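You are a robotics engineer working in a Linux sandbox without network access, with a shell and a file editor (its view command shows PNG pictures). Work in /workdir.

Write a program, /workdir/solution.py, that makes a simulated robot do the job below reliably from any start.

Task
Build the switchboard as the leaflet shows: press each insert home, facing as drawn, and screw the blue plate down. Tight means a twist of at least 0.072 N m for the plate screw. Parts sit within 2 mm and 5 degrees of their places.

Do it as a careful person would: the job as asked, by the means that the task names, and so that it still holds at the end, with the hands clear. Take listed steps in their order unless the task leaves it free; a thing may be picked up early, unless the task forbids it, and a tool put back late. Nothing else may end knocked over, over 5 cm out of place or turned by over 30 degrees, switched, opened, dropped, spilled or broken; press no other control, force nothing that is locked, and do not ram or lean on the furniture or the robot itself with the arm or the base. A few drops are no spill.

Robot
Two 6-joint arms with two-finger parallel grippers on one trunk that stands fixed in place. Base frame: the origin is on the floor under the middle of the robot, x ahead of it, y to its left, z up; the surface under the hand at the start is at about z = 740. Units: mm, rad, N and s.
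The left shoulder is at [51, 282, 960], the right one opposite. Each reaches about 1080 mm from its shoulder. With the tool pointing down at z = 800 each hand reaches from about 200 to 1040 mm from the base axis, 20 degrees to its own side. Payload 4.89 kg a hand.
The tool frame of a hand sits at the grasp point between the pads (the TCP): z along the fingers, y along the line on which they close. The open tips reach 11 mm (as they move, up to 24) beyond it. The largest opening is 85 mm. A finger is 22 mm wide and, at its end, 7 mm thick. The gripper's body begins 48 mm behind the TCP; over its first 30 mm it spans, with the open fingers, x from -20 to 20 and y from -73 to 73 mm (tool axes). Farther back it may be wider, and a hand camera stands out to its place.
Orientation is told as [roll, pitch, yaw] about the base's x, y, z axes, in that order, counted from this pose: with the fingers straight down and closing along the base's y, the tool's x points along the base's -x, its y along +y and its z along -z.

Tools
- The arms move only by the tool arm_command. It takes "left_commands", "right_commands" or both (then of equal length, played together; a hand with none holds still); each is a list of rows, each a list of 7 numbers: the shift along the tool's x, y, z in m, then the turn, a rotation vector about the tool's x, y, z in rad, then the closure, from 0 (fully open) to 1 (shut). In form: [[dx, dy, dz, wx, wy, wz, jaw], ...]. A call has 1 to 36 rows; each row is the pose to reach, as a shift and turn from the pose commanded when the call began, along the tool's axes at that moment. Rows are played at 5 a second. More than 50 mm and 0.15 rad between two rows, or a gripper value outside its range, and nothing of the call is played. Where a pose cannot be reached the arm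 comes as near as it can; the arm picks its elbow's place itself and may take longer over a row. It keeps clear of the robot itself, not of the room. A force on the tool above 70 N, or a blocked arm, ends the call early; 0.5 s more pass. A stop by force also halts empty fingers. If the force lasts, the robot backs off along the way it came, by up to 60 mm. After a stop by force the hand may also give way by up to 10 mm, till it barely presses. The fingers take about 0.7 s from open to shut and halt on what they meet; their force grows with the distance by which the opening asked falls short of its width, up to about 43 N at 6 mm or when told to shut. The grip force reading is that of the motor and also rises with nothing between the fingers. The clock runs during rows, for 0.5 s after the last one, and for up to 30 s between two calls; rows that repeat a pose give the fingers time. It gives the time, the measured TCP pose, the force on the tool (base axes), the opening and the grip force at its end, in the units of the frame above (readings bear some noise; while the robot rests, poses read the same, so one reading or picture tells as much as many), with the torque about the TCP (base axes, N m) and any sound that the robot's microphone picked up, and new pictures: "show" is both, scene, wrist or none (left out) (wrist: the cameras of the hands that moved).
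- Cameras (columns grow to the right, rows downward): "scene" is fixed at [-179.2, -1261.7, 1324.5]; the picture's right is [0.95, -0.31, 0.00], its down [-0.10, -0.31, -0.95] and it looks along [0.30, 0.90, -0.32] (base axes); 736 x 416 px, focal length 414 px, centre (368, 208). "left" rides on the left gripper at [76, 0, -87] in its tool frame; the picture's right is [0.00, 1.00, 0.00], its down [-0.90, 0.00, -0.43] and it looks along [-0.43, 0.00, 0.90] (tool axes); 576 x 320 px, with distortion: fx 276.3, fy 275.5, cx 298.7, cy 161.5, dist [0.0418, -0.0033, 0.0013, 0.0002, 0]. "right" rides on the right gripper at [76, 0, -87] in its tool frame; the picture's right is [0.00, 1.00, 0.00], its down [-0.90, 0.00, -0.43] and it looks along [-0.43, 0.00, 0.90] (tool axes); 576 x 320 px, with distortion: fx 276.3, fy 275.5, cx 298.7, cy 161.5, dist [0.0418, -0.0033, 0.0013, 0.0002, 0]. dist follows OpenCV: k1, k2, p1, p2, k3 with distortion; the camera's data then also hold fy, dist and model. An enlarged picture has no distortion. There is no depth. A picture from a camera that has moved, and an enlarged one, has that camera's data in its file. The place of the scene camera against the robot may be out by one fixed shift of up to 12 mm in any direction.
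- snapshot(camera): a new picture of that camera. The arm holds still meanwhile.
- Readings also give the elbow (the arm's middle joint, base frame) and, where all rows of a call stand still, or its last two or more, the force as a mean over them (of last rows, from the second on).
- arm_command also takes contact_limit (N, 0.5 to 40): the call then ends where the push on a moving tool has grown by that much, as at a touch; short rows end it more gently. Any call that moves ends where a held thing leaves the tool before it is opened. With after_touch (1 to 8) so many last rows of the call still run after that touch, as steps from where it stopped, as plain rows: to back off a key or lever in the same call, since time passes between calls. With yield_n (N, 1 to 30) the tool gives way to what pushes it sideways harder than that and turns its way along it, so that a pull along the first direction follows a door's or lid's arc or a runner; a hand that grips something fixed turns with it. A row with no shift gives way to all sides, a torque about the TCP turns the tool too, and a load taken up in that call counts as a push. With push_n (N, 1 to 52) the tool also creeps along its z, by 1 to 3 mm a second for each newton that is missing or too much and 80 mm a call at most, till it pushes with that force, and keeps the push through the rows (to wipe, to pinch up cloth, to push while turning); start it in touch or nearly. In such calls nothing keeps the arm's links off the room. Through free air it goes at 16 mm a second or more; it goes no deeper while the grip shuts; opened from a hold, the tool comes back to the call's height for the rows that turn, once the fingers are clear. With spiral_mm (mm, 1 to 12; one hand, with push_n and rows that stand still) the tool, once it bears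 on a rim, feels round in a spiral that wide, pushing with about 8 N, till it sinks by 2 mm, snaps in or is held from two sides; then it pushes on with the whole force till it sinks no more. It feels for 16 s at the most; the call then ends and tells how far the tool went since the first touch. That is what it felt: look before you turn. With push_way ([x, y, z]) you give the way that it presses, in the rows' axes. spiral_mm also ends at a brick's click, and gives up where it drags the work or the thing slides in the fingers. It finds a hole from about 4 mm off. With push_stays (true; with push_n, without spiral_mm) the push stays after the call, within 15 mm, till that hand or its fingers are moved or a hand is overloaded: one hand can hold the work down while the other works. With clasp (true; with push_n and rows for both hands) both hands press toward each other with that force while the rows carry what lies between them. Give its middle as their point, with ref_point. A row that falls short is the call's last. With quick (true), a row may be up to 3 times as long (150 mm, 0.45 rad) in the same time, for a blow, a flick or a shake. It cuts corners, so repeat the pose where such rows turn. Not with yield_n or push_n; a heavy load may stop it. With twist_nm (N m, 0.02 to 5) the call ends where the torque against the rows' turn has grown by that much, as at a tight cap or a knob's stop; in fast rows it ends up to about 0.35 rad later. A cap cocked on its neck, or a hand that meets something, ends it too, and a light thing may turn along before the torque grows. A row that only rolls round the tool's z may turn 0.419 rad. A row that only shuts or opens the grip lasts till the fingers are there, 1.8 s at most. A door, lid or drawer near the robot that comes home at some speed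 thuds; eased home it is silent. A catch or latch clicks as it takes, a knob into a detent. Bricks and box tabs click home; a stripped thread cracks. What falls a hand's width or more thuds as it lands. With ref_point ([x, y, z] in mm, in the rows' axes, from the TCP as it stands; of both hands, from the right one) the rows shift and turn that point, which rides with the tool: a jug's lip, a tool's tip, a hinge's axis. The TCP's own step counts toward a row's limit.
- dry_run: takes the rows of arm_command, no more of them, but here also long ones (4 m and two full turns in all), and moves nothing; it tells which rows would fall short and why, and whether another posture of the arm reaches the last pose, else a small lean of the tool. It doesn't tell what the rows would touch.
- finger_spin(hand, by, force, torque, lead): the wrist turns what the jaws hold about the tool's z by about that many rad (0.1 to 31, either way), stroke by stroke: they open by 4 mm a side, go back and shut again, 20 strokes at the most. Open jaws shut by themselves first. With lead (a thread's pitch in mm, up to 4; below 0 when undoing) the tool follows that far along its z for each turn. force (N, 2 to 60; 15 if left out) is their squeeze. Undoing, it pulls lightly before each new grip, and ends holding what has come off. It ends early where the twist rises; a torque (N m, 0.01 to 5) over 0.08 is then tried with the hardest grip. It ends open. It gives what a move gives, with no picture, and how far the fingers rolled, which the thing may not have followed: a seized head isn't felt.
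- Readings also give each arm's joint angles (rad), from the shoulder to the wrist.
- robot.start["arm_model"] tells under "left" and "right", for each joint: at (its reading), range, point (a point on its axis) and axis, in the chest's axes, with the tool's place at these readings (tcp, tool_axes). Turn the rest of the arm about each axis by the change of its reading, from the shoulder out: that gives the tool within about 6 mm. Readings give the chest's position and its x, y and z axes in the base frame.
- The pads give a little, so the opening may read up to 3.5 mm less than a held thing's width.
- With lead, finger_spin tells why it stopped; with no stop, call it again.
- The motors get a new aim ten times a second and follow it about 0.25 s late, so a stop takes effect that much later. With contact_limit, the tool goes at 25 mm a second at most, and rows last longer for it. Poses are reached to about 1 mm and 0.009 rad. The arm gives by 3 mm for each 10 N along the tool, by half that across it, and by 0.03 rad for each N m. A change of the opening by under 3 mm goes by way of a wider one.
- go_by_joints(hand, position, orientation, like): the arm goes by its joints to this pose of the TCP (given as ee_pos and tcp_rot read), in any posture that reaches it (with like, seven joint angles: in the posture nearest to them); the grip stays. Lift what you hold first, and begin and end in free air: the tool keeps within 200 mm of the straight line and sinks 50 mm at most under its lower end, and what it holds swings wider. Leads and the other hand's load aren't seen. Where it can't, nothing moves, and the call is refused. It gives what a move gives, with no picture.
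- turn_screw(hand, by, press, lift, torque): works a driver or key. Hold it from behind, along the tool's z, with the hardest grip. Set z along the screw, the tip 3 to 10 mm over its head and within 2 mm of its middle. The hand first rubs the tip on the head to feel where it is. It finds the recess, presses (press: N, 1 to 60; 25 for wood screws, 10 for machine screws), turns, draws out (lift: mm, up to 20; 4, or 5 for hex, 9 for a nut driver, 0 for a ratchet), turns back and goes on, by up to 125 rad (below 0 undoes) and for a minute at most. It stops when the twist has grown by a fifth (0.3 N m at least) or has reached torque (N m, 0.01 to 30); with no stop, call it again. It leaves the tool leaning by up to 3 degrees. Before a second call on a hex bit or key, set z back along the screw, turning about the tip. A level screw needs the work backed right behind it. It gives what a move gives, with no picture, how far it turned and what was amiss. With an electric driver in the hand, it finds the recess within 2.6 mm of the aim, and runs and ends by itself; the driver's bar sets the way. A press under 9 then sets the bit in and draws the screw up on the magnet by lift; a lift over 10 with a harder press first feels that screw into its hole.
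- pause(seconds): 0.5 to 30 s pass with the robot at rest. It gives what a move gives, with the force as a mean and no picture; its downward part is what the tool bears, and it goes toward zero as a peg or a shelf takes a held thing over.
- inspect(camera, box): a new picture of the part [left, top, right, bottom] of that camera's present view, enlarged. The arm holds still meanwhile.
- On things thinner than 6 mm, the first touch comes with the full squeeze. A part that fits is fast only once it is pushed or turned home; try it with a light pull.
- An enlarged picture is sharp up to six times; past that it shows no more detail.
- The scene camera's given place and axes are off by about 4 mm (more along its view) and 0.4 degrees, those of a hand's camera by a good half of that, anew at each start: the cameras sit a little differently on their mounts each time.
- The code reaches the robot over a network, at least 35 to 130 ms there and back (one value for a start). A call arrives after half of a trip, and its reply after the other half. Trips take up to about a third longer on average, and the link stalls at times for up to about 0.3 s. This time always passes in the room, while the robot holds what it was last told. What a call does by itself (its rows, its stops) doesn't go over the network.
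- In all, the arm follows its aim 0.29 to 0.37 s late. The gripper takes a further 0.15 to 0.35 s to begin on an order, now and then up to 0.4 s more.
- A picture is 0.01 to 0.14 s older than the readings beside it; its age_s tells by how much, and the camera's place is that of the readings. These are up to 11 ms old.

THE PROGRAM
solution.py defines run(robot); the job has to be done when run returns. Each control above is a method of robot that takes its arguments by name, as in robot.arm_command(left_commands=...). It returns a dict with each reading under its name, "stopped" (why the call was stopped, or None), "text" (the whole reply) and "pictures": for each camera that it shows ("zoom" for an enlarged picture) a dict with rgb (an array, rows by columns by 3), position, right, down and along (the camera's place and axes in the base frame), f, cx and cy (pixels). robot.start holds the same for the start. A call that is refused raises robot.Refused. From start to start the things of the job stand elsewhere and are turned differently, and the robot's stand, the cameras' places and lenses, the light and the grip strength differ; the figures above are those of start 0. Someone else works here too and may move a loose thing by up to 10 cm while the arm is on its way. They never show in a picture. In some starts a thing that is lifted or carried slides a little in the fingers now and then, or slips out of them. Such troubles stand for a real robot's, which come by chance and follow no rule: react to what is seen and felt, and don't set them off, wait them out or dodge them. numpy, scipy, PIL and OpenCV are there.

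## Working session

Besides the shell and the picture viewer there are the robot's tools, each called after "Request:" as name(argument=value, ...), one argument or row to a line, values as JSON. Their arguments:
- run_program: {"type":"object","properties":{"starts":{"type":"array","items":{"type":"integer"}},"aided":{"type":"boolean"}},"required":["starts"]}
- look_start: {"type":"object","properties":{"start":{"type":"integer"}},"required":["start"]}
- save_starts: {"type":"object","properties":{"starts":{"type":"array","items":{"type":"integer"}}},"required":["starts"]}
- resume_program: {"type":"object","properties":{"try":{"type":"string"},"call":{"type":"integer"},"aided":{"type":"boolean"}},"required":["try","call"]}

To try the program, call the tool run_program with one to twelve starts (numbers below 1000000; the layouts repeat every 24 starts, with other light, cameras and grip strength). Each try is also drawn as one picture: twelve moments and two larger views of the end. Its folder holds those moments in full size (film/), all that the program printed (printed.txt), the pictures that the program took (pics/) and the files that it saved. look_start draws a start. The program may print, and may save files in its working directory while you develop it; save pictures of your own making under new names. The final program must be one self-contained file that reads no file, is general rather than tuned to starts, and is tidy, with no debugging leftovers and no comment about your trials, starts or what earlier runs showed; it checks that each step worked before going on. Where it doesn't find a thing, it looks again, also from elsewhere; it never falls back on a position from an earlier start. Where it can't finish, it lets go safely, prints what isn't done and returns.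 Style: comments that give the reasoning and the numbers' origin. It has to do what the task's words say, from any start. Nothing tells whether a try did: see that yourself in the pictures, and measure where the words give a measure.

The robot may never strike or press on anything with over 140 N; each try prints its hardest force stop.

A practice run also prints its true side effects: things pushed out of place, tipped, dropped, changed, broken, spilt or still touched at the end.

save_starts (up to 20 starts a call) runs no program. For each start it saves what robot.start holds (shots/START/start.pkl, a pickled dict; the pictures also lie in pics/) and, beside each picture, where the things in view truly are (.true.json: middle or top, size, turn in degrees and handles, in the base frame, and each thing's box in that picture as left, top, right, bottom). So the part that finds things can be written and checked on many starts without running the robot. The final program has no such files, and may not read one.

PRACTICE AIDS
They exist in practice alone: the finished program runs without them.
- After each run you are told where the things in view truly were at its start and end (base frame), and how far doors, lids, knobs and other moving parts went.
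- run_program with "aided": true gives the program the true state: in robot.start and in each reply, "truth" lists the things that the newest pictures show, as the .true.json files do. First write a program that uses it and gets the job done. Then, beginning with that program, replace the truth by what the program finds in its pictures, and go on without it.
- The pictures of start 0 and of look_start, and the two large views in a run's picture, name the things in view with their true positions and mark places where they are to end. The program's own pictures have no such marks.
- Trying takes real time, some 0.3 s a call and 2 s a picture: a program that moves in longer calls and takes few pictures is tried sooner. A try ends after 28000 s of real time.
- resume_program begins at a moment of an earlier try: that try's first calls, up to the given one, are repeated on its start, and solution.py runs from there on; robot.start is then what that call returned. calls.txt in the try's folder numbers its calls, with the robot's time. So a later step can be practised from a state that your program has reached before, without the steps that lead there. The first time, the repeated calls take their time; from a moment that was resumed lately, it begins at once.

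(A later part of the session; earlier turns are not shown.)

Request:
run_program(
  starts=[152,157,167,145,162,163,153,156,165,146],
)

```text
start 152: the program ran to its end; ended at 3064 s after 1660 calls; force stops 0; side effects: none; picture: runs/040_start152/film.png
truly, at the start (base frame, mm): wooden switchboard base middle [685.0, -189.0, 757.0], turned -91.0 degrees; blue face plate middle [645.0, -430.0, 746.0], turned 0.0 degrees; three pin socket middle [727.0, 32.0, 755.0], turned 166.0 degrees; three pin socket middle [780.0, 171.0, 755.0], turned 87.0 degrees; three pin socket middle [606.0, 291.0, 755.0], turned -3.0 degrees; iron regulator middle [597.0, 87.0, 759.0], turned 100.0 degrees; fuse base middle [622.0, 23.0, 755.0], turned 92.0 degrees; red main switch middle [838.0, 79.0, 757.0], turned 134.0 degrees; cream switch middle [878.0, 14.0, 757.0], turned -26.0 degrees; cream switch middle [929.0, 111.0, 757.0], turned -8.0 degrees; cream switch middle [641.0, 152.0, 757.0], turned -53.0 degrees; green pilot lamp middle [857.0, 278.0, 756.0], turned -91.0 degrees; black charging outlet middle [550.0, -272.0, 755.0], turned 108.0 degrees; white fuse bridge middle [493.0, 61.0, 752.0], turned -7.0 degrees; plate screw middle [579.0, -192.0, 750.0], turned 24.0 degrees; plate screw middle [790.0, 21.0, 750.0], turned 151.0 degrees
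truly, at the end (base frame, mm): wooden switchboard base middle [673.0, -179.0, 757.0], turned -91.0 degrees; blue face plate middle [673.0, -179.0, 780.0], turned -91.0 degrees; three pin socket middle [708.0, -101.0, 769.0], turned -91.0 degrees; three pin socket middle [707.0, -205.0, 769.0], turned -91.0 degrees; three pin socket middle [708.0, -153.0, 769.0], turned -90.0 degrees; iron regulator middle [706.0, -257.0, 774.0], turned -91.0 degrees; fuse base middle [641.0, -91.0, 769.0], turned 89.0 degrees; red main switch middle [640.0, -120.0, 771.0], turned -91.0 degrees; cream switch middle [639.0, -207.0, 771.0], turned -91.0 degrees; cream switch middle [639.0, -178.0, 771.0], turned -90.0 degrees; cream switch middle [640.0, -149.0, 771.0], turned -91.0 degrees; green pilot lamp middle [638.0, -236.0, 770.0], turned 89.0 degrees; black charging outlet middle [638.0, -265.0, 769.0], turned 89.0 degrees; white fuse bridge middle [641.0, -91.0, 784.0], turned -91.0 degrees; plate screw middle [737.0, -294.0, 771.0], turned -66.0 degrees; plate screw middle [605.0, -292.0, 771.0], turned 126.0 degrees
2672s real, 146s cpu, 1281 calls, 381 views
The screw: it has swung in the fingers; trying again.
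The screw: the fingers closed to 0 mm, not 9; trying again.
The screw: the fingers closed to 0 mm, not 9; trying again.
The screwdriver: it has shifted too far in the fingers; trying again.

start 157: the program ran to its end; ended at 2778 s after 1460 calls; force stops 0; side effects: none; picture: runs/040_start157/film.png
truly, at the start (base frame, mm): wooden switchboard base middle [713.0, -236.0, 757.0], turned -92.0 degrees; blue face plate middle [695.0, -492.0, 746.0], turned -8.0 degrees; three pin socket middle [786.0, 99.0, 755.0], turned -56.0 degrees; three pin socket middle [835.0, 4.0, 755.0], turned 81.0 degrees; three pin socket middle [860.0, 217.0, 755.0], turned 110.0 degrees; iron regulator middle [625.0, -17.0, 759.0], turned -178.0 degrees; fuse base middle [815.0, -67.0, 755.0], turned -161.0 degrees; red main switch middle [630.0, 131.0, 757.0], turned -173.0 degrees; cream switch middle [986.0, 88.0, 757.0], turned 82.0 degrees; cream switch middle [902.0, -170.0, 757.0], turned 133.0 degrees; cream switch middle [866.0, 133.0, 757.0], turned -20.0 degrees; green pilot lamp middle [731.0, 22.0, 756.0], turned -125.0 degrees; black charging outlet middle [554.0, -28.0, 755.0], turned 170.0 degrees; white fuse bridge middle [715.0, 106.0, 752.0], turned 100.0 degrees; plate screw middle [571.0, 132.0, 750.0], turned 142.0 degrees; plate screw middle [606.0, -296.0, 750.0], turned -65.0 degrees
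truly, at the end (base frame, mm): wooden switchboard base middle [699.0, -233.0, 757.0], turned -92.0 degrees; blue face plate middle [699.0, -234.0, 780.0], turned -92.0 degrees; three pin socket middle [734.0, -209.0, 769.0], turned -92.0 degrees; three pin socket middle [735.0, -157.0, 769.0], turned -92.0 degrees; three pin socket middle [732.0, -261.0, 769.0], turned -92.0 degrees; iron regulator middle [730.0, -313.0, 774.0], turned -92.0 degrees; fuse base middle [668.0, -145.0, 769.0], turned -92.0 degrees; red main switch middle [667.0, -174.0, 771.0], turned -92.0 degrees; cream switch middle [664.0, -261.0, 771.0], turned -92.0 degrees; cream switch middle [666.0, -203.0, 771.0], turned -92.0 degrees; cream switch middle [665.0, -232.0, 771.0], turned -92.0 degrees; green pilot lamp middle [663.0, -290.0, 770.0], turned -92.0 degrees; black charging outlet middle [661.0, -319.0, 769.0], turned 88.0 degrees; white fuse bridge middle [668.0, -145.0, 784.0], turned 88.0 degrees; plate screw middle [637.0, -117.0, 771.0], turned 37.0 degrees; plate screw middle [760.0, -350.0, 771.0], turned -137.0 degrees
2459s real, 120s cpu, 1123 calls, 339 views
The screwdriver: it is working out of the fingers; trying again.
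While getting clear: the right arm stopped short (stopped in row 10 (right hand)
While getting clear: the right arm stopped short (stopped in row 10 (right hand)
While getting clear: the right arm stopped short (stopped in row 11 (right hand)
While getting clear: it slipped out of the fingers

start 167: the program ran to its end; ended at 2762 s after 1512 calls; force stops 0; side effects: none; picture: runs/040_start167/film.png
truly, at the start (base frame, mm): wooden switchboard base middle [761.0, -198.0, 757.0], turned -97.0 degrees; blue face plate middle [743.0, -456.0, 746.0], turned -1.0 degrees; three pin socket middle [864.0, 292.0, 755.0], turned -3.0 degrees; three pin socket middle [729.0, 242.0, 755.0], turned 84.0 degrees; three pin socket middle [807.0, 157.0, 755.0], turned 99.0 degrees; iron regulator middle [906.0, -177.0, 759.0], turned 46.0 degrees; fuse base middle [666.0, -5.0, 755.0], turned 178.0 degrees; red main switch middle [748.0, -6.0, 757.0], turned 74.0 degrees; cream switch middle [910.0, -83.0, 757.0], turned -67.0 degrees; cream switch middle [936.0, 95.0, 757.0], turned 109.0 degrees; cream switch middle [645.0, 116.0, 757.0], turned 129.0 degrees; green pilot lamp middle [706.0, 140.0, 756.0], turned -167.0 degrees; black charging outlet middle [877.0, -22.0, 755.0], turned -124.0 degrees; white fuse bridge middle [898.0, 31.0, 752.0], turned -60.0 degrees; plate screw middle [597.0, -312.0, 750.0], turned 73.0 degrees; plate screw middle [574.0, -150.0, 750.0], turned 19.0 degrees
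truly, at the end (base frame, mm): wooden switchboard base middle [757.0, -198.0, 757.0], turned -97.0 degrees; blue face plate middle [757.0, -198.0, 780.0], turned -97.0 degrees; three pin socket middle [800.0, -124.0, 769.0], turned -97.0 degrees; three pin socket middle [794.0, -176.0, 769.0], turned -96.0 degrees; three pin socket middle [788.0, -228.0, 769.0], turned -97.0 degrees; iron regulator middle [782.0, -279.0, 774.0], turned -97.0 degrees; fuse base middle [734.0, -107.0, 769.0], turned -97.0 degrees; red main switch middle [730.0, -136.0, 771.0], turned -97.0 degrees; cream switch middle [723.0, -194.0, 771.0], turned -97.0 degrees; cream switch middle [720.0, -222.0, 771.0], turned -96.0 degrees; cream switch middle [727.0, -165.0, 771.0], turned -97.0 degrees; green pilot lamp middle [717.0, -251.0, 770.0], turned -97.0 degrees; black charging outlet middle [713.0, -280.0, 769.0], turned -97.0 degrees; white fuse bridge middle [734.0, -107.0, 784.0], turned -97.0 degrees; plate screw middle [678.0, -303.0, 771.0], turned 71.0 degrees; plate screw middle [836.0, -92.0, 771.0], turned 2.0 degrees
2420s real, 124s cpu, 1162 calls, 352 views
The pilot lamp: it slipped out of the fingers; trying again.
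The charging outlet: it slipped out of the fingers; trying again.

start 145: the program ran to its end; ended at 2689 s after 1456 calls; force stops 0; side effects: none; picture: runs/040_start145/film.png
truly, at the start (base frame, mm): wooden switchboard base middle [592.0, -132.0, 757.0], turned -91.0 degrees; blue face plate middle [543.0, -389.0, 746.0], turned 1.0 degrees; three pin socket middle [682.0, 158.0, 755.0], turned -177.0 degrees; three pin socket middle [609.0, 305.0, 755.0], turned -45.0 degrees; three pin socket middle [722.0, -217.0, 755.0], turned 103.0 degrees; iron regulator middle [799.0, 10.0, 759.0], turned -22.0 degrees; fuse base middle [664.0, 27.0, 755.0], turned -78.0 degrees; red main switch middle [550.0, 158.0, 757.0], turned 6.0 degrees; cream switch middle [909.0, 206.0, 757.0], turned -12.0 degrees; cream switch middle [841.0, 208.0, 757.0], turned 100.0 degrees; cream switch middle [575.0, 221.0, 757.0], turned -94.0 degrees; green pilot lamp middle [694.0, 230.0, 756.0], turned 152.0 degrees; black charging outlet middle [605.0, 93.0, 755.0], turned -114.0 degrees; white fuse bridge middle [855.0, 161.0, 752.0], turned 150.0 degrees; plate screw middle [598.0, -277.0, 750.0], turned -112.0 degrees; plate screw middle [512.0, 82.0, 750.0], turned -143.0 degrees
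truly, at the end (base frame, mm): wooden switchboard base middle [585.0, -134.0, 757.0], turned -90.0 degrees; blue face plate middle [585.0, -134.0, 780.0], turned -90.0 degrees; three pin socket middle [619.0, -57.0, 769.0], turned -91.0 degrees; three pin socket middle [619.0, -109.0, 769.0], turned -90.0 degrees; three pin socket middle [619.0, -161.0, 769.0], turned -90.0 degrees; iron regulator middle [618.0, -213.0, 774.0], turned -90.0 degrees; fuse base middle [552.0, -47.0, 769.0], turned -91.0 degrees; red main switch middle [551.0, -76.0, 771.0], turned -90.0 degrees; cream switch middle [551.0, -134.0, 771.0], turned -90.0 degrees; cream switch middle [551.0, -163.0, 771.0], turned -91.0 degrees; cream switch middle [551.0, -105.0, 771.0], turned -90.0 degrees; green pilot lamp middle [550.0, -192.0, 770.0], turned 90.0 degrees; black charging outlet middle [550.0, -221.0, 769.0], turned 90.0 degrees; white fuse bridge middle [552.0, -47.0, 784.0], turned 89.0 degrees; plate screw middle [520.0, -20.0, 771.0], turned 81.0 degrees; plate screw middle [650.0, -249.0, 771.0], turned 107.0 degrees
2395s real, 158s cpu, 1108 calls, 350 views
The socket: it is not between the fingers; trying again.
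The screwdriver: it has shifted too far in the fingers; trying again.

start 162: the program ran to its end; ended at 3069 s after 1569 calls; force stops 0; side effects: none; picture: runs/040_start162/film.png
truly, at the start (base frame, mm): wooden switchboard base middle [795.0, -76.0, 757.0], turned -88.0 degrees; blue face plate middle [708.0, -322.0, 746.0], turned 2.0 degrees; three pin socket middle [970.0, -52.0, 755.0], turned -33.0 degrees; three pin socket middle [956.0, 73.0, 755.0], turned -128.0 degrees; three pin socket middle [728.0, 102.0, 755.0], turned 94.0 degrees; iron regulator middle [800.0, 177.0, 759.0], turned 65.0 degrees; fuse base middle [744.0, 380.0, 755.0], turned 5.0 degrees; red main switch middle [633.0, -158.0, 757.0], turned 144.0 degrees; cream switch middle [1062.0, 194.0, 757.0], turned 111.0 degrees; cream switch middle [623.0, 146.0, 757.0], turned 30.0 degrees; cream switch middle [991.0, 233.0, 757.0], turned 23.0 degrees; green pilot lamp middle [852.0, 357.0, 756.0], turned 173.0 degrees; black charging outlet middle [760.0, 281.0, 755.0], turned -89.0 degrees; white fuse bridge middle [621.0, 46.0, 752.0], turned -52.0 degrees; plate screw middle [749.0, 191.0, 750.0], turned -78.0 degrees; plate screw middle [714.0, 222.0, 750.0], turned 97.0 degrees
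truly, at the end (base frame, mm): wooden switchboard base middle [775.0, -58.0, 757.0], turned -88.0 degrees; blue face plate middle [775.0, -58.0, 780.0], turned -88.0 degrees; three pin socket middle [809.0, -83.0, 769.0], turned -88.0 degrees; three pin socket middle [808.0, -31.0, 769.0], turned -88.0 degrees; three pin socket middle [806.0, 21.0, 769.0], turned -88.0 degrees; iron regulator middle [811.0, -135.0, 774.0], turned -88.0 degrees; fuse base middle [738.0, 28.0, 769.0], turned -88.0 degrees; red main switch middle [739.0, -1.0, 771.0], turned -88.0 degrees; cream switch middle [742.0, -88.0, 771.0], turned -88.0 degrees; cream switch middle [740.0, -30.0, 771.0], turned -88.0 degrees; cream switch middle [741.0, -59.0, 771.0], turned -88.0 degrees; green pilot lamp middle [742.0, -117.0, 770.0], turned 92.0 degrees; black charging outlet middle [743.0, -146.0, 769.0], turned -88.0 degrees; white fuse bridge middle [738.0, 28.0, 784.0], turned -88.0 degrees; plate screw middle [837.0, 58.0, 771.0], turned -55.0 degrees; plate screw middle [705.0, 54.0, 771.0], turned 22.0 degrees
2554s real, 113s cpu, 1219 calls, 352 views
The socket: the right arm stopped short (stopped in row 9 (right hand): the forc
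The cream switch: it does not snap in; trying again.

start 163: the program ran to its end; ended at 2822 s after 1428 calls; force stops 0; side effects: none; picture: runs/040_start163/film.png
truly, at the start (base frame, mm): wooden switchboard base middle [570.0, 30.0, 757.0], turned -98.0 degrees; blue face plate middle [540.0, -358.0, 746.0], turned 0.0 degrees; three pin socket middle [643.0, 234.0, 755.0], turned -61.0 degrees; three pin socket middle [450.0, 224.0, 755.0], turned 50.0 degrees; three pin socket middle [419.0, 62.0, 755.0], turned -158.0 degrees; iron regulator middle [529.0, 388.0, 759.0], turned 171.0 degrees; fuse base middle [717.0, 83.0, 755.0], turned -154.0 degrees; red main switch middle [394.0, 363.0, 757.0], turned -38.0 degrees; cream switch middle [545.0, 229.0, 757.0], turned 152.0 degrees; cream switch middle [719.0, 215.0, 757.0], turned 73.0 degrees; cream switch middle [619.0, 334.0, 757.0], turned -147.0 degrees; green pilot lamp middle [437.0, 159.0, 756.0], turned -106.0 degrees; black charging outlet middle [866.0, 170.0, 755.0], turned 22.0 degrees; white fuse bridge middle [486.0, 293.0, 752.0], turned 27.0 degrees; plate screw middle [460.0, -169.0, 750.0], turned 156.0 degrees; plate screw middle [648.0, -191.0, 750.0], turned 65.0 degrees
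truly, at the end (base frame, mm): wooden switchboard base middle [562.0, 43.0, 757.0], turned -99.0 degrees; blue face plate middle [561.0, 43.0, 780.0], turned -99.0 degrees; three pin socket middle [591.0, 12.0, 769.0], turned -99.0 degrees; three pin socket middle [599.0, 64.0, 769.0], turned -99.0 degrees; three pin socket middle [607.0, 115.0, 769.0], turned -99.0 degrees; iron regulator middle [584.0, -39.0, 774.0], turned -99.0 degrees; fuse base middle [541.0, 134.0, 769.0], turned 81.0 degrees; red main switch middle [537.0, 106.0, 771.0], turned -98.0 degrees; cream switch middle [532.0, 77.0, 771.0], turned -99.0 degrees; cream switch middle [524.0, 20.0, 771.0], turned -99.0 degrees; cream switch middle [528.0, 48.0, 771.0], turned -99.0 degrees; green pilot lamp middle [519.0, -9.0, 770.0], turned -99.0 degrees; black charging outlet middle [515.0, -38.0, 769.0], turned -98.0 degrees; white fuse bridge middle [541.0, 134.0, 784.0], turned -99.0 degrees; plate screw middle [644.0, 146.0, 771.0], turned -122.0 degrees; plate screw middle [479.0, -60.0, 771.0], turned 83.0 degrees
2427s real, 132s cpu, 1091 calls, 339 views
The plate: the left arm stopped short (stopped in row 10 (left hand): the force

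start 153: the program ran to its end; ended at 3108 s after 1622 calls; force stops 0; side effects: none; picture: runs/040_start153/film.png
truly, at the start (base frame, mm): wooden switchboard base middle [758.0, -5.0, 757.0], turned -100.0 degrees; blue face plate middle [775.0, -264.0, 746.0], turned -6.0 degrees; three pin socket middle [1075.0, 303.0, 755.0], turned 49.0 degrees; three pin socket middle [667.0, 391.0, 755.0], turned 8.0 degrees; three pin socket middle [720.0, 277.0, 755.0], turned 170.0 degrees; iron regulator middle [899.0, -29.0, 759.0], turned 175.0 degrees; fuse base middle [802.0, 186.0, 755.0], turned -11.0 degrees; red main switch middle [818.0, 318.0, 757.0], turned 56.0 degrees; cream switch middle [947.0, 153.0, 757.0], turned -143.0 degrees; cream switch middle [880.0, 222.0, 757.0], turned -160.0 degrees; cream switch middle [912.0, 364.0, 757.0], turned 99.0 degrees; green pilot lamp middle [764.0, 415.0, 756.0], turned 12.0 degrees; black charging outlet middle [572.0, -98.0, 755.0], turned 51.0 degrees; white fuse bridge middle [597.0, 338.0, 752.0], turned 173.0 degrees; plate screw middle [955.0, 63.0, 750.0], turned 156.0 degrees; plate screw middle [629.0, -121.0, 750.0], turned 91.0 degrees
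truly, at the end (base frame, mm): wooden switchboard base middle [755.0, 4.0, 757.0], turned -101.0 degrees; blue face plate middle [756.0, 4.0, 780.0], turned -101.0 degrees; three pin socket middle [784.0, -29.0, 769.0], turned -101.0 degrees; three pin socket middle [804.0, 73.0, 769.0], turned -101.0 degrees; three pin socket middle [794.0, 22.0, 769.0], turned -102.0 degrees; iron regulator middle [773.0, -80.0, 774.0], turned -101.0 degrees; fuse base middle [739.0, 96.0, 769.0], turned -101.0 degrees; red main switch middle [734.0, 67.0, 771.0], turned -102.0 degrees; cream switch middle [716.0, -18.0, 771.0], turned -102.0 degrees; cream switch middle [728.0, 39.0, 771.0], turned -102.0 degrees; cream switch middle [722.0, 10.0, 771.0], turned -101.0 degrees; green pilot lamp middle [711.0, -47.0, 770.0], turned -101.0 degrees; black charging outlet middle [705.0, -75.0, 769.0], turned -101.0 degrees; white fuse bridge middle [739.0, 96.0, 784.0], turned 79.0 degrees; plate screw middle [843.0, 102.0, 771.0], turned 122.0 degrees; plate screw middle [668.0, -95.0, 771.0], turned 66.0 degrees
2714s real, 128s cpu, 1261 calls, 363 views
The screwdriver: it has shifted too far in the fingers; trying again.
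The screwdriver: it has shifted too far in the fingers; trying again.

start 156: the program ran to its end; ended at 2800 s after 1535 calls; force stops 0; side effects: none; picture: runs/040_start156/film.png
truly, at the start (base frame, mm): wooden switchboard base middle [798.0, -90.0, 757.0], turned -87.0 degrees; blue face plate middle [747.0, -326.0, 746.0], turned 175.0 degrees; three pin socket middle [930.0, 10.0, 755.0], turned -105.0 degrees; three pin socket middle [813.0, 112.0, 755.0], turned 147.0 degrees; three pin socket middle [882.0, 397.0, 755.0], turned -166.0 degrees; iron regulator middle [1051.0, 194.0, 759.0], turned -43.0 degrees; fuse base middle [992.0, 90.0, 755.0], turned -153.0 degrees; red main switch middle [946.0, 206.0, 757.0], turned -37.0 degrees; cream switch middle [684.0, 117.0, 757.0], turned -137.0 degrees; cream switch middle [829.0, 175.0, 757.0], turned 87.0 degrees; cream switch middle [961.0, 323.0, 757.0], turned -47.0 degrees; green pilot lamp middle [671.0, 296.0, 756.0], turned -131.0 degrees; black charging outlet middle [779.0, 230.0, 755.0], turned -174.0 degrees; white fuse bridge middle [720.0, 204.0, 752.0], turned -121.0 degrees; plate screw middle [931.0, -164.0, 750.0], turned 10.0 degrees; plate screw middle [735.0, 71.0, 750.0], turned -162.0 degrees
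truly, at the end (base frame, mm): wooden switchboard base middle [784.0, -84.0, 757.0], turned -89.0 degrees; blue face plate middle [784.0, -84.0, 780.0], turned -90.0 degrees; three pin socket middle [818.0, -110.0, 769.0], turned -90.0 degrees; three pin socket middle [817.0, -58.0, 769.0], turned -89.0 degrees; three pin socket middle [817.0, -6.0, 769.0], turned -89.0 degrees; iron regulator middle [818.0, -162.0, 774.0], turned -90.0 degrees; fuse base middle [749.0, 3.0, 769.0], turned 91.0 degrees; red main switch middle [749.0, -26.0, 771.0], turned -89.0 degrees; cream switch middle [750.0, -113.0, 771.0], turned -90.0 degrees; cream switch middle [750.0, -84.0, 771.0], turned -90.0 degrees; cream switch middle [749.0, -55.0, 771.0], turned -90.0 degrees; green pilot lamp middle [750.0, -142.0, 770.0], turned 91.0 degrees; black charging outlet middle [751.0, -171.0, 769.0], turned 91.0 degrees; white fuse bridge middle [749.0, 3.0, 784.0], turned 90.0 degrees; plate screw middle [716.0, 29.0, 771.0], turned -132.0 degrees; plate screw middle [851.0, -197.0, 771.0], turned -73.0 degrees
2491s real, 114s cpu, 1185 calls, 352 views
The screwdriver: it slipped out of the fingers; trying again.
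While getting clear: it slipped out of the fingers

start 165: the program ran to its end; ended at 2793 s after 1505 calls; force stops 0; side effects: none; picture: runs/040_start165/film.png
truly, at the start (base frame, mm): wooden switchboard base middle [708.0, -53.0, 757.0], turned -88.0 degrees; blue face plate middle [741.0, -294.0, 746.0], turned -6.0 degrees; three pin socket middle [859.0, 438.0, 755.0], turned -141.0 degrees; three pin socket middle [785.0, 383.0, 755.0], turned 2.0 degrees; three pin socket middle [827.0, 189.0, 755.0], turned -159.0 degrees; iron regulator middle [954.0, 226.0, 759.0], turned -64.0 degrees; fuse base middle [752.0, 240.0, 755.0], turned 41.0 degrees; red main switch middle [671.0, 266.0, 757.0], turned -21.0 degrees; cream switch middle [830.0, -171.0, 757.0], turned -86.0 degrees; cream switch middle [669.0, 113.0, 757.0], turned -105.0 degrees; cream switch middle [621.0, 385.0, 757.0], turned -113.0 degrees; green pilot lamp middle [595.0, 272.0, 756.0], turned 172.0 degrees; black charging outlet middle [874.0, 19.0, 755.0], turned 163.0 degrees; white fuse bridge middle [1049.0, 240.0, 752.0], turned 34.0 degrees; plate screw middle [834.0, 68.0, 750.0], turned -43.0 degrees; plate screw middle [751.0, 158.0, 750.0], turned 55.0 degrees
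truly, at the end (base frame, mm): wooden switchboard base middle [703.0, -51.0, 757.0], turned -90.0 degrees; blue face plate middle [702.0, -51.0, 780.0], turned -90.0 degrees; three pin socket middle [736.0, -25.0, 769.0], turned -90.0 degrees; three pin socket middle [736.0, 27.0, 769.0], turned -90.0 degrees; three pin socket middle [737.0, -77.0, 769.0], turned -90.0 degrees; iron regulator middle [737.0, -129.0, 774.0], turned -90.0 degrees; fuse base middle [668.0, 36.0, 769.0], turned -89.0 degrees; red main switch middle [668.0, 7.0, 771.0], turned -90.0 degrees; cream switch middle [669.0, -80.0, 771.0], turned -90.0 degrees; cream switch middle [668.0, -22.0, 771.0], turned -90.0 degrees; cream switch middle [669.0, -51.0, 771.0], turned -89.0 degrees; green pilot lamp middle [669.0, -109.0, 770.0], turned -90.0 degrees; black charging outlet middle [669.0, -138.0, 769.0], turned 90.0 degrees; white fuse bridge middle [668.0, 36.0, 784.0], turned 90.0 degrees; plate screw middle [769.0, -165.0, 771.0], turned -151.0 degrees; plate screw middle [768.0, 63.0, 771.0], turned 26.0 degrees
2382s real, 118s cpu, 1152 calls, 355 views
The screwdriver: it slipped out of the fingers; trying again.
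While getting clear: it slipped out of the fingers
The screwdriver: it has shifted too far in the fingers; trying again.

start 146: the program ran to its end; ended at 2743 s after 1451 calls; force stops 0; side effects: none; picture: runs/040_start146/film.png
truly, at the start (base frame, mm): wooden switchboard base middle [789.0, -3.0, 757.0], turned 88.0 degrees; blue face plate middle [767.0, -239.0, 746.0], turned -6.0 degrees; three pin socket middle [645.0, 355.0, 755.0], turned 10.0 degrees; three pin socket middle [949.0, 313.0, 755.0], turned 83.0 degrees; three pin socket middle [890.0, 385.0, 755.0], turned 57.0 degrees; iron regulator middle [940.0, -96.0, 759.0], turned -24.0 degrees; fuse base middle [870.0, 224.0, 755.0], turned 36.0 degrees; red main switch middle [706.0, 316.0, 757.0], turned 18.0 degrees; cream switch middle [667.0, 136.0, 757.0], turned 79.0 degrees; cream switch middle [1078.0, 360.0, 757.0], turned -135.0 degrees; cream switch middle [644.0, 262.0, 757.0], turned 11.0 degrees; green pilot lamp middle [760.0, 239.0, 756.0], turned -58.0 degrees; black charging outlet middle [744.0, 171.0, 755.0], turned 167.0 degrees; white fuse bridge middle [910.0, 0.0, 752.0], turned -174.0 degrees; plate screw middle [982.0, 144.0, 750.0], turned -168.0 degrees; plate screw middle [827.0, 158.0, 750.0], turned -49.0 degrees
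truly, at the end (base frame, mm): wooden switchboard base middle [785.0, 4.0, 757.0], turned 88.0 degrees; blue face plate middle [785.0, 3.0, 780.0], turned 88.0 degrees; three pin socket middle [749.0, -73.0, 769.0], turned 88.0 degrees; three pin socket middle [752.0, 31.0, 769.0], turned 88.0 degrees; three pin socket middle [750.0, -21.0, 769.0], turned 88.0 degrees; iron regulator middle [753.0, 83.0, 774.0], turned 88.0 degrees; fuse base middle [817.0, -84.0, 769.0], turned -92.0 degrees; red main switch middle [817.0, -55.0, 771.0], turned 88.0 degrees; cream switch middle [819.0, 3.0, 771.0], turned 88.0 degrees; cream switch middle [820.0, 32.0, 771.0], turned 88.0 degrees; cream switch middle [818.0, -26.0, 771.0], turned 88.0 degrees; green pilot lamp middle [821.0, 61.0, 770.0], turned -92.0 degrees; black charging outlet middle [822.0, 90.0, 769.0], turned 88.0 degrees; white fuse bridge middle [817.0, -84.0, 784.0], turned 88.0 degrees; plate screw middle [854.0, 116.0, 771.0], turned -40.0 degrees; plate screw middle [723.0, 120.0, 771.0], turned 84.0 degrees
2466s real, 116s cpu, 1118 calls, 335 views
The pilot lamp: it is not where it was seen; trying again.
```

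```bash
cd /workdir; for f in runs/040_*; do echo == $f; grep -c "> tighten" $f/out.txt; grep " K h" $f/out.txt | grep -i "torque\|against" | awk '{printf "%s:%s ", $1,$3}'; echo; grep -n "^The\|^While\|^Not\|^Stopped\|Traceback" $f/out.txt | cut -c1-110; done
```

```text
== runs/040_start145
5
1198:h1.3 1208:h1.5 1665:h1.8 1675:h1.6 2045:h1.8 2058:h1.3 2621:h1.6 2629:h1.8 
86:The socket: it is not between the fingers; trying again.
699:The screwdriver: it has shifted too far in the fingers; trying again.
== runs/040_start146
4
1362:h1.4 1404:h1.3 1412:h1.1 1796:h1.3 1808:h0.9 2263:h1.5 2273:h1.2 2674:h1.3 2685:h0.7 
327:The pilot lamp: it is not where it was seen; trying again.
== runs/040_start152
5
1546:h1.5 1553:h1.2 1976:h0.8 1986:h1.0 2519:h1.8 2528:h1.4 2999:h1.7 3007:h1.3 
422:The screw: it has swung in the fingers; trying again.
469:The screw: the fingers closed to 0 mm, not 9; trying again.
566:The screw: the fingers closed to 0 mm, not 9; trying again.
938:The screwdriver: it has shifted too far in the fingers; trying again.
== runs/040_start153
6
1553:h1.4 1562:h1.6 1966:h1.3 1976:h1.2 2381:h1.5 2393:h1.5 2987:h1.0 2999:h1.0 
621:The screwdriver: it has shifted too far in the fingers; trying again.
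1110:The screwdriver: it has shifted too far in the fingers; trying again.
== runs/040_start156
4
1361:h1.2 1370:h1.0 1760:h1.4 1771:h1.2 2222:h1.4 2232:h-0.2 2253:h1.2 2263:h1.2 2728:h1.0 2738:h1.4 
774:The screwdriver: it slipped out of the fingers; trying again.
886:While getting clear: it slipped out of the fingers
== runs/040_start157
5
1252:h1.2 1263:h1.3 1769:h1.2 1780:h1.6 2173:h1.3 2183:h1.8 2631:h1.6 2639:h1.3 
641:The screwdriver: it is working out of the fingers; trying again.
653:While getting clear: the right arm stopped short (stopped in row 10 (right hand): the force on the tool ch
664:While getting clear: the right arm stopped short (stopped in row 10 (right hand): the force on the tool ch
675:While getting clear: the right arm stopped short (stopped in row 11 (right hand): the force on the tool ch
1038:While getting clear: it slipped out of the fingers
== runs/040_start162
4
1642:h1.3 1654:h1.4 2063:h1.3 2073:h1.4 2481:h1.2 2489:h1.4 2953:h1.3 2961:h1.2 
129:The socket: the right arm stopped short (stopped in row 9 (right hand): the force on the tool changed by a
307:The cream switch: it does not snap in; trying again.
== runs/040_start163
4
1328:h1.7 1340:h1.5 1757:h1.2 1767:h1.5 2173:h1.2 2183:h1.3 2745:h1.6 2756:h1.2 
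401:The plate: the left arm stopped short (stopped in row 10 (left hand): the force on the tool changed by as 
== runs/040_start165
5
1321:h1.0 1329:h1.0 1725:h1.6 1734:h1.4 2145:h1.2 2152:h1.3 2724:h1.8 2736:h1.8 
539:The screwdriver: it slipped out of the fingers; trying again.
852:While getting clear: it slipped out of the fingers
1061:The screwdriver: it has shifted too far in the fingers; trying again.
== runs/040_start167
4
1463:h1.4 1471:h1.4 1850:h1.4 1859:h1.3 2253:h1.3 2265:h1.3 2697:h1.6 2706:h1.3 
322:The pilot lamp: it slipped out of the fingers; trying again.
400:The charging outlet: it slipped out of the fingers; trying again.
```

```bash
cd /workdir && sed -n 622,715p runs/040_start157/out.txt | cut -c1-190
```

```text
 1308     fit [v178] screwdriver (779.8 -615.0 744.8 y0.5 t86.2) d [-0.5 -0.   0. ] 0.1 g0.82
 1308   < servo (653.2 -616.1 767.0 y-179.5 t135.1) 1.00 0.04 -> None [0.5 0.2 0.2]
 1310   < grip 0 -> None tq0.06 [653.7 -615.9 767.2 y-180 l0.78] F[-0.4 -0.2 -0.7] w27.5  
 1310     fit [v179] screwdriver (779.6 -615.3 744.4 y0.1 t86.1) d [-0.1  0.3  0. ] 0.4 g0.82
 1312   < comes_up right -> True 
 1314  > tighten right -3
 1314   > find_tip right [114.  66.]
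 1321    > check_driver right
 1321       fit [v180] screwdriver (775.1 -331.2 822.6 y-172.9 t2.0) d [0.2 0.1 1.1] 2.1 g0.55
 1321       fit [v180] screwdriver (764.8 -333.7 821.2 y-172.9 t3.8) d [ 0.   0.  -0.5] 0.2 g0.05
 1321       fit [v180] screwdriver (781.0 -330.4 824.0 y-172.9 t5.3) d [0.2 0.1 2.1] 1.4 g0.75
 1321       fit [v180] screwdriver (772.3 -332.9 814.3 y-172.9 t0.5) d [-0.1 -0.  -2.1] 0.5 g0.05
 1321       fit [v180] screwdriver (764.5 -334.0 814.7 y-172.9 t3.9) d [-0.2 -0.  -2. ] 0.2 g0.02
 1321       fit [v180] screwdriver (780.2 -330.5 815.1 y-172.9 t5.0) d [-0.1  0.  -1.7] 1.2 g0.27
 1321    < check_driver -> True 
 1321       fit [v181] board (706.8 -234.3 739.5 y-91.0 t0.0) d [-0.3  0.3  0. ] 0.3 g0.93
 1321    < track_board [v181] -> True (706.8 -234.3 739.5 y-91.0 t0.0)
 1327    lower_tip 5.2
 1327  ! tighten it is working out of the fingers
The screwdriver: it is working out of the fingers; trying again.
 1327  > recover
 1327   > set_down right (778.8 -615.4 744.8 y0.4 t86.2)
 1342    > check_driver right
 1342       fit [v183] screwdriver (776.5 -615.0 802.9 y0.4 t87.8) d [-2.6  0.   0. ] 1.4 g0.12
 1342       fit [v183] screwdriver (774.2 -615.0 805.1 y0.5 t89.1) d [-4.9 -0.1 -0. ] 1.4 g0.47
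 1342       fit [v183] screwdriver (778.6 -614.9 800.4 y0.4 t86.3) d [-0.3  0.   0.2] 3.9 g0.08
 1342       fit [v183] screwdriver (783.7 -614.9 796.6 y0.4 t84.5) d [ 0.1  0.  -0.1] 2.0 g0.06
 1342       fit [v183] screwdriver (784.0 -614.9 796.8 y0.4 t84.7) d [ 0.3  0.  -0.2] 5.8 g0.05
 1342       fit [v183] screwdriver (784.8 -614.9 795.3 y0.4 t83.7) d [1.3 0.  0.1] 1.3 g0.04
 1342    < check_driver -> True 
 1345   ! set_down the right arm stopped short (stopped in row 10 (right hand): the force on the tool changed by as much as was asked; the commanded pose now lies on the row's line, as far a
While getting clear: the right arm stopped short (stopped in row 10 (right hand): the force on the tool changed by as much as was asked; the commanded pose now lies on the row's line, as far
 1345   > set_down right (778.8 -615.4 744.8 y0.4 t86.2)
 1353    > check_driver right
 1353       fit [v184] screwdriver (779.5 -615.0 798.8 y0.5 t85.8) d [ 0.5 -0.  -0. ] 0.3 g0.18
 1353       fit [v184] screwdriver (778.2 -615.2 794.6 y0.4 t83.7) d [-0.4 -0.  -0.4] 6.4 g0.36
 1353       fit [v184] screwdriver (776.5 -615.1 789.1 y0.4 t80.4) d [-1.4 -0.1 -0. ] 1.7 g0.44
 1353       fit [v184] screwdriver (784.0 -614.6 799.0 y0.7 t86.1) d [0. 0. 0.] 0.0 g0.00
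 1353       fit [v184] screwdriver (781.3 -614.4 807.5 y0.8 t90.8) d [-3.  -0.   0.1] 0.7 g0.02
 1353       fit [v184] screwdriver (779.8 -615.1 785.2 y0.4 t78.4) d [-2.4 -0.  -0.1] 3.7 g0.00
 1353    < check_driver -> True 
 1356   ! set_down the right arm stopped short (stopped in row 10 (right hand): the force on the tool changed by as much as was asked; the commanded pose now lies on the row's line, as far a
While getting clear: the right arm stopped short (stopped in row 10 (right hand): the force on the tool changed by as much as was asked; the commanded pose now lies on the row's line, as far
 1356   > set_down right (778.8 -615.4 744.8 y0.4 t86.2)
 1364    > check_driver right
 1364       fit [v185] screwdriver (777.2 -615.2 789.9 y0.6 t80.7) d [-1.1 -0.  -0.2] 5.4 g0.44
 1364       fit [v185] screwdriver (780.3 -615.2 799.7 y0.6 t86.2) d [ 0.8  0.  -0.2] 3.9 g0.29
 1364       fit [v185] screwdriver (777.1 -615.2 789.9 y0.6 t80.6) d [-1.2 -0.  -0. ] 1.5 g0.43
 1364       fit [v185] screwdriver (780.9 -614.9 801.2 y0.8 t87.1) d [-3.6 -0.   0.1] 1.0 g0.03
 1364       fit [v185] screwdriver (782.3 -614.9 808.3 y0.8 t91.0) d [-2.3 -0.   0.1] 0.9 g0.03
 1364       fit [v185] screwdriver (782.2 -615.1 784.4 y0.6 t77.8) d [-0.1  0.  -0.1] 4.3 g0.23
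 1364    < check_driver -> True 
 1367   ! set_down the right arm stopped short (stopped in row 11 (right hand): the force on the tool changed by as much as was asked; the commanded pose now lies on the row's line, as far a
While getting clear: the right arm stopped short (stopped in row 11 (right hand): the force on the tool changed by as much as was asked; the commanded pose now lies on the row's line, as far
 1375   < push 3 36 -> None tq-0.01 [653.6 -616.5 778.1 y-179 l1.07] F[ 0.1 -0.4  2.3] w21.9  
 1378   < grip 34.00 -> None tq0.00 [653.6 -616.5 778.2 y-179 l1.07] F[ 0.5  0.7 -0.2] w33.6  
 1379  > seek screwdriver(778.9 -614.9 762.0 y0.5 t86.4)
 1393      fit [v186 v187 v188] board (707.5 -233.4 738.8 y-91.4 t0.0) d [ 0.9  1.5 -0.7] 0.2 g0.93
 1393   < track_board [v186 v187 v188] -> True (707.5 -233.4 738.8 y-91.4 t0.0)
 1393      rec [v186 v187 v188] screwdriver (787.5 -615.6 743.9 y0.4 t86.4) d [-1.4  1.  -1.6] 4.9 g0.85
 1393      rec [v186 v187 v188] screwdriver (473.3 -614.4 746.5 y179.0 t87.2) d [-1.9  5.3 -0.4] 6.5 g0.24
 1393      rec [v186 v187 v188] screwdriver (599.1 -531.8 768.9 y-32.0 t100.7) d [-14.1   5.6  -2.3] 16.0 g0.00
 1393      rec [v186 v187 v188] screwdriver (737.3 -611.2 740.6 y151.8 t86.9) d [  1.8 -10.   -5.8] 4.9 g0.09
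 1393      rec [v186 v187 v188] screwdriver (768.7 -802.2 741.8 y-43.8 t84.6) d [ 4.8 -9.2 -0.6] 4.9 g0.09
 1393      rec [v186 v187 v188] screwdriver (450.1 -790.4 744.4 y-142.1 t85.4) d [ 5.1 -5.6  0.6] 2.7 g0.07
 1393      rec [v186 v187 v188] screwdriver (787.4 -615.6 743.9 y0.1 t86.4) d [-0.8 -1.4  2.5] 3.9 g0.84
 1393      rec [v186 v187 v188] screwdriver (482.4 -626.3 761.8 y-176.7 t94.4) d [5.5 2.3 5. ] 2.7 g0.27
 1393      rec [v186 v187 v188] screwdriver (518.5 -721.1 791.0 y-44.4 t94.0) d [ 3.4 -6.4 -3. ] 1.9 g0.12
 1393      rec [v186 v187 v188] screwdriver (572.6 -572.2 809.9 y4.0 t86.9) d [-14.    2.7   0.3] 3.7 g0.01
 1393      rec [v186 v187 v188] screwdriver (519.5 -592.8 737.8 y-33.5 t93.3) d [-3.9  6.  -0.7] 4.6 g0.01
 1393   < guesses [v186 v187 v188] screwdriver [ 676.1 -615.8  740. ] -> [(787.5 -615.6 743.9 y0.4 t86.4) (787.4 -615.6 743.9 y0.1 t86.4)] 
 1418      rec [v189 v190 v191 v192] screwdriver (787.3 -615.5 744.7 y0.6 t86.1) d [-0.1  0.1  1.3] 3.5 g0.78
 1418   < measure screwdriver(787.3 -615.5 744.7 y0.6 t86.1) -> 0.78 
 1418  < plan screwdriver [Plan(1.99 right None w26  seat(0.0 0.0 0.0 y-0.0 t0.0))] -> Plan(4.40 right screwdriver(787.3 -615.5 744.7 y0.6 t86.1) w26 [660.8 -617.1 767.1 y-179 l0.78] seat(0.
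 1418  > pick Plan(4.40 right screwdriver(787.3 -615.5 744.7 y0.6 t86.1) w26 [660.8 -617.1 767.1 y-179 l0.78] seat(0.0 0.0 0.0 y-0.0 t0.0))
 1430     rec [v193] screwdriver (787.5 -615.8 744.7 y0.6 t86.1) d [ 0.2  0.  -0. ] 0.2 g0.74
 1440   < servo (661.0 -617.0 767.1 y-179.4 t135.1) 0.60 0.02 -> None [-0.1  0.5  0.2]
 1440     fit [v194] screwdriver (786.8 -615.4 744.7 y0.8 t86.1) d [-0.7  0.  -0. ] 0.2 g0.85
 1440   < servo (660.3 -617.1 767.1 y-179.2 t135.1) 1.00 0.04 -> None [0.6 0.6 0.2]
 1442   < grip 0 -> None tq0.00 [660.9 -616.5 767.4 y-180 l0.79] F[0.2 0.4 0.3] w27.1  
 1442     fit [v195] screwdriver (786.7 -614.9 745.1 y0.8 t86.3) d [-0.2  0.  -0. ] 0.4 g0.86
 1444   < comes_up right -> True 
 1446  > tighten right -3
 1446   > find_tip right [114.  66.]
 1453    > check_driver right
 1453       fit [v196] screwdriver (770.6 -334.5 820.2 y-173.2 t0.2) d [ 0.   0.  -0.1] 0.3 g0.62
 1453       fit [v196] screwdriver (770.7 -334.5 820.2 y-173.2 t0.2) d [ 0.2  0.1 -0.2] 4.1 g0.62
 1453       fit [v196] screwdriver (770.7 -334.5 820.2 y-173.2 t0.2) d [-0.1 -0.  -0.1] 3.8 g0.78
 1453       fit [v196] screwdriver (775.5 -333.9 815.1 y-173.2 t2.6) d [ 0.1  0.1 -0.4] 2.8 g0.36
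 1453       fit [v196] screwdriver (763.0 -335.4 818.9 y-173.2 t4.5) d [0.2 0.  3.2] 0.4 g0.10
 1453       fit [v196] screwdriver (775.6 -333.9 815.0 y-173.2 t2.7) d [-0.1  0.1 -0.4] 1.1 g0.43
 1453    < check_driver -> True 
 1453       fit [v197] board (707.1 -233.6 738.9 y-91.0 t0.0) d [ 0.4 -0.2  0.1] 0.4 g0.92
 1453    < track_board [v197] -> True (707.1 -233.6 738.9 y-91.0 t0.0)
```

```bash
cd /workdir && sed -n 408,425p runs/040_start152/out.txt | cut -c1-170; echo ...; sed -n 452,472p runs/040_start152/out.txt | sed 's/\[Plan.*\] ->/->/' | cut -c1-190; echo ...;  sed -n 545,570p runs/040_start152/out.txt | sed 's/\[Plan.*\] ->/->/'| cut -c1-190; echo; sed -n 112,135p runs/040_start162/out.txt | sed 's/\[Plan.*\] ->/->/'| cut -c1-190
```

```text
  738      rec [v118] screw (791.4 -263.9 740.0 y-0.0 t0.0) d [-0.1  0.2 -0. ] 0.0 g0.77
  743    < servo (791.4 -263.9 777.6 y-0.0 t180.0) 0.60 0.02 -> None [ 0.1  0.  -0.2]
  743      fit [v119] screw (791.1 -264.2 740.0 y-0.0 t0.0) d [-0.3 -0.2 -0. ] 0.0 g0.73
  743    < servo (791.1 -264.2 777.6 y-0.0 t180.0) 1.00 0.04 -> None [ 0.4  0.3 -0.2]
  745    < grip 0 -> None tq-0.01 [791.5 -264.1 777.4 y0 l0.01] F[-0.1 -0.3  1. ] w9.2  
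  745      fit [v120] screw (791.5 -264.2 740.0 y0.2 t0.3) d [ 0.2 -0.   0. ] 0.0 g0.46
  747    < comes_up right -> True 
  747   > start_screw right (-114.0 66.0 21.0 y129.7 t0.0)
  750       fit [v121] screw (751.0 -74.5 808.7 y39.2 t0.2) d [ 0.  -0.   1.8] 0.0 g0.36
  750       fit [v121] screw (751.0 -74.4 800.9 y39.2 t0.2) d [ 0. -0. -2.] 0.0 g0.17
  750       fit [v121] screw (752.1 -75.0 808.9 y39.2 t2.9) d [ 0.7 -0.9  2. ] 2.9 g0.48
  750       fit [v121] screw (753.6 -74.3 805.8 y39.2 t12.2) d [ 1.  -1.2  2.6] 12.2 g0.56
  750    ! check_hold it has swung in the fingers
  750   ! start_screw it has swung in the fingers
The screw: it has swung in the fingers; trying again.
  750   > recover
  750    > set_down right (700.0 0.0 740.0 y30.0 t0.0)
  752        fit [v122] screw (700.5 1.6 795.5 y30.1 t0.1) d [ 0.  -0.   0.2] 0.0 g0.56
...
  792    < servo (748.6 -301.2 815.8 y-40.1 t180.0) 0.30 0.05 10 -> None [-0.  -0.2 -0.1]
  795    < push 3 10 -> None tq-0.03 [748.7 -301.6 802.9 y-40 l0.00] F[-0.1 -0.2 -1.2] w8.9  
  798    < push 3 10 -> None tq-0.06 [748.7 -301.6 802.8 y-40 l0.00] F[-1.8 -0.4  4.5] w8.9  
  801    < grip 13.00 -> None tq0.00 [748.5 -302.7 801.6 y-40 l0.00] F[-0.5  0.3 -0.4] w12.8  
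  801  < use -> Plan(0.08 right screw(748.2 -302.0 765.5 y-40.0 t0.2) w9 [579.3 -191.7 777.6 y15 l0.00] seat(114.0 66.0 21.0 y50.3 t0.0)) 
  802 < install -> (114.0 66.0 21.0 y50.3 t0.0) 
  802 > install screw [(-114.0 -66.0 21.0 y-0.0 t0.0) (114.0 -66.0 21.0 y-0.0 t0.0) (-114.0 66.0 21.0 y-0.0 t0.0)]
  802  > use screw  
  802   < plan screw -> Plan(0.05 right screw(699.9 -1.8 740.0 y30.0 t0.0) w9 [699.9 -1.8 777.6 y30 l0.00] seat(-114.0 66.0 21.0 y-50.3 t0.0)) 
  802   > pick Plan(0.05 right screw(699.9 -1.8 740.0 y30.0 t0.0) w9 [699.9 -1.8 777.6 y30 l0.00] seat(-114.0 66.0 21.0 y-50.3 t0.0))
  806      rec [v128] screw (699.2 -3.8 740.0 y-150.0 t0.0) d [-0.7 -2.  -0. ] 0.0 g0.74
  812    < servo (699.2 -3.8 777.6 y30.0 t180.0) 0.60 0.02 -> None [ 0.1 -0.3  0. ]
  812      fit [v129] screw (699.1 -3.6 740.0 y-150.0 t0.0) d [-0.2  0.2  0. ] 0.0 g0.50
  812    < servo (699.1 -3.6 777.6 y30.0 t180.0) 1.00 0.04 -> None [ 0.2 -0.5  0. ]
  814    < grip 0 -> None tq0.00 [699.4 -4.1 777.6 y30 l0.01] F[ 0.  -0.2 -0.7] w0.1  
  815    < grip 17.00 -> None tq-0.01 [699.4 -4.1 777.6 y30 l0.01] F[-0.1  0.5 -0.1] w16.8  
  815   ! pick the fingers closed to 0 mm, not 9
The screw: the fingers closed to 0 mm, not 9; trying again.
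  815   > recover
  817   > seek screw(699.1 -3.6 740.0 y-150.0 t0.0)
  830       fit [v130 v131 v132] board (684.5 -186.7 739.4 y-90.3 t0.0) d [ 0.  -0.2 -0.1] 0.1 g0.96
...
  925    < check_hold right -> None [ -0.2  -0.2  37.6   0.    0.  180. ]
  925       fit [v146] board (683.7 -186.0 739.3 y-90.2 t0.0) d [0.  0.1 0.1] 0.1 g0.96
  925    < track_board [v146] -> True (683.7 -186.0 739.3 y-90.2 t0.0)
  930    < servo (616.9 -299.7 815.9 y39.5 t180.0) 0.30 0.05 10 -> None [-0.1  0.1 -0.3]
  933    < push 3 10 -> None tq-0.05 [616.8 -299.3 804.4 y39 l0.00] F[ 0.3 -0.6  0.6] w8.6  
  936    < push 3 10 -> None tq0.01 [616.2 -299.6 803.3 y39 l0.00] F[-0.8 -0.9  4.4] w8.6  
  938    < push 3 10 -> None tq-0.01 [616.2 -299.6 803.3 y39 l0.00] F[-1.6 -0.3  3.2] w8.6  
  941    < grip 13.00 -> None tq0.01 [616.2 -299.5 803.3 y39 l0.00] F[-0.9 -0.4  0. ] w12.9  
  941  < use -> Plan(0.08 right screw(616.4 -299.6 765.7 y-140.6 t0.2) w9 [789.8 20.9 777.6 y15 l0.00] seat(114.0 -66.0 21.0 y-50.3 t0.0)) 
  942 < install -> (114.0 -66.0 21.0 y-50.3 t0.0) 
  942 > install screw [(-114.0 -66.0 21.0 y-0.0 t0.0)]
  942  > use screw  
  942   < plan screw -> Plan(5.78 left screw(699.5 -3.8 742.2 y40.0 t81.4) w9 [722.5 15.5 764.9 y40 l0.97] spot(700.0 0.0 740.0 y150.0 t0.0)) 
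  942   > pick Plan(5.78 left screw(699.5 -3.8 742.2 y40.0 t81.4) w9 [722.5 15.5 764.9 y40 l0.97] spot(700.0 0.0 740.0 y150.0 t0.0))
  958      rec [v147] screw (700.1 -2.9 742.2 y-137.8 t81.4) d [0.4 1.3 0. ] 2.1 g0.60
  970    < servo (722.4 17.3 764.9 y42.2 t124.4) 0.60 0.02 -> None [-0.1 -0.5  0.3]
  970      fit [v148] screw (699.8 -3.3 742.2 y-136.5 t81.4) d [-0.5 -0.3 -0. ] 1.3 g0.69
  970    < servo (721.5 17.3 764.9 y43.5 t124.4) 1.00 0.04 -> None [ 0.8 -0.6  0.3]
  971    < grip 0 -> None tq0.02 [722.2 16.9 765.0 y42 l0.97] F[-0.6  1.2  1. ] w0.0  stopped in row 3 (left hand): the held thing left the tool; the comman
  973    < grip 17.00 -> None tq-0.01 [722.2 16.9 765.0 y42 l0.97] F[-0.3  0.  -0.8] w16.9  
  973   ! pick the fingers closed to 0 mm, not 9
The screw: the fingers closed to 0 mm, not 9; trying again.
  973   > recover
  974   > seek screw(699.8 -3.3 742.2 y-136.5 t81.4)
  993       fit [v149 v150 v151] board (684.2 -186.0 739.1 y-90.6 t0.0) d [-0.2 -0.7 -0.2] 0.3 g0.93
  993    < track_board [v149 v150 v151] -> True (684.2 -186.0 739.1 y-90.6 t0.0)

  347       fit [v56] socket (828.5 -47.2 802.6 y-87.7 t0.6) d [ 0.3 -0.   3.8] 0.9 g0.90
  347    < check_hold left -> None [-0.2  0.1 44.8  0.  -0.   0. ]
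  347       fit [v57] board (795.0 -74.5 739.9 y-87.3 t0.0) d [-0.1  0.7  0.1] 0.3 g0.99
  347    < track_board [v57] -> True (795.0 -74.5 739.9 y-87.3 t0.0)
  351       fit [v57 v58] board (795.1 -74.3 739.9 y-87.3 t0.0) d [0.1 0.2 0. ] 0.0 g0.97
  351    < track_board [v57 v58] 2 -> True (795.1 -74.3 739.9 y-87.3 t0.0)
  354    < servo (827.7 -46.5 812.7 y-87.3 t180.0) 0.50 0.01 -> None [ 0.4  0.3 -0.1]
  357    < push 12 12 -> None tq-0.03 [827.8 -46.3 798.7 y-87 l0.00] F[-0.1  1.1 12.7] w44.8 ['heard: snap'] 
  360    < grip 50.60 -> None tq0.02 [827.8 -46.2 798.7 y-87 l0.00] F[-0.2  0.6 -0.3] w51.0  
  360  < use -> Plan(0.26 left socket(828.0 -46.7 754.0 y-87.3 t0.2) w45 [900.1 198.8 784.2 y-90 l0.00] seat(-26.0 34.0 14.0 y-0.0 t0.0)) 
  362 < install -> (-26.0 34.0 14.0 y-0.0 t0.0) 
  362 > install socket [(26.0 34.0 14.0 y-0.0 t0.0)]
  362  > use socket  
  362   < plan socket -> Plan(4.48 right socket(970.1 -51.3 740.0 y-32.6 t0.0) w45 [967.0 -56.2 770.7 y57 l0.35] spot(900.0 -280.0 740.0 y-90.0 t0.0)) 
  362   > pick Plan(4.48 right socket(970.1 -51.3 740.0 y-32.6 t0.0) w45 [967.0 -56.2 770.7 y57 l0.35] spot(900.0 -280.0 740.0 y-90.0 t0.0))
  377      rec [v59] socket (970.1 -51.2 740.0 y-32.1 t0.0) d [ 0.   0.2 -0. ] 0.5 g0.96
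  382   ! pick the right arm stopped short (stopped in row 9 (right hand): the force on the tool changed by as much as was asked; the commanded pose now lies on the row's line, as far along 
The socket: the right arm stopped short (stopped in row 9 (right hand): the force on the tool changed by as much as was asked; the commanded pose now lies on the row's line, as far along as 
  382   > recover
  383   > seek socket(970.1 -51.2 740.0 y-32.1 t0.0)
  398       fit [v60 v61 v62] board (795.5 -75.3 739.9 y-87.0 t0.0) d [-0.3 -0.2 -0.1] 0.3 g0.89
  398    < track_board [v60 v61 v62] -> True (795.5 -75.3 739.9 y-87.0 t0.0)
  398       rec [v60 v61 v62] socket (945.3 -1.9 740.0 y-32.5 t0.0) d [0.8 0.4 0. ] 2.5 g0.93
  398       rec [v60 v61 v62] socket (956.2 15.8 740.0 y149.6 t0.0) d [ 0.4 -0.4  0. ] 0.4 g0.19
```

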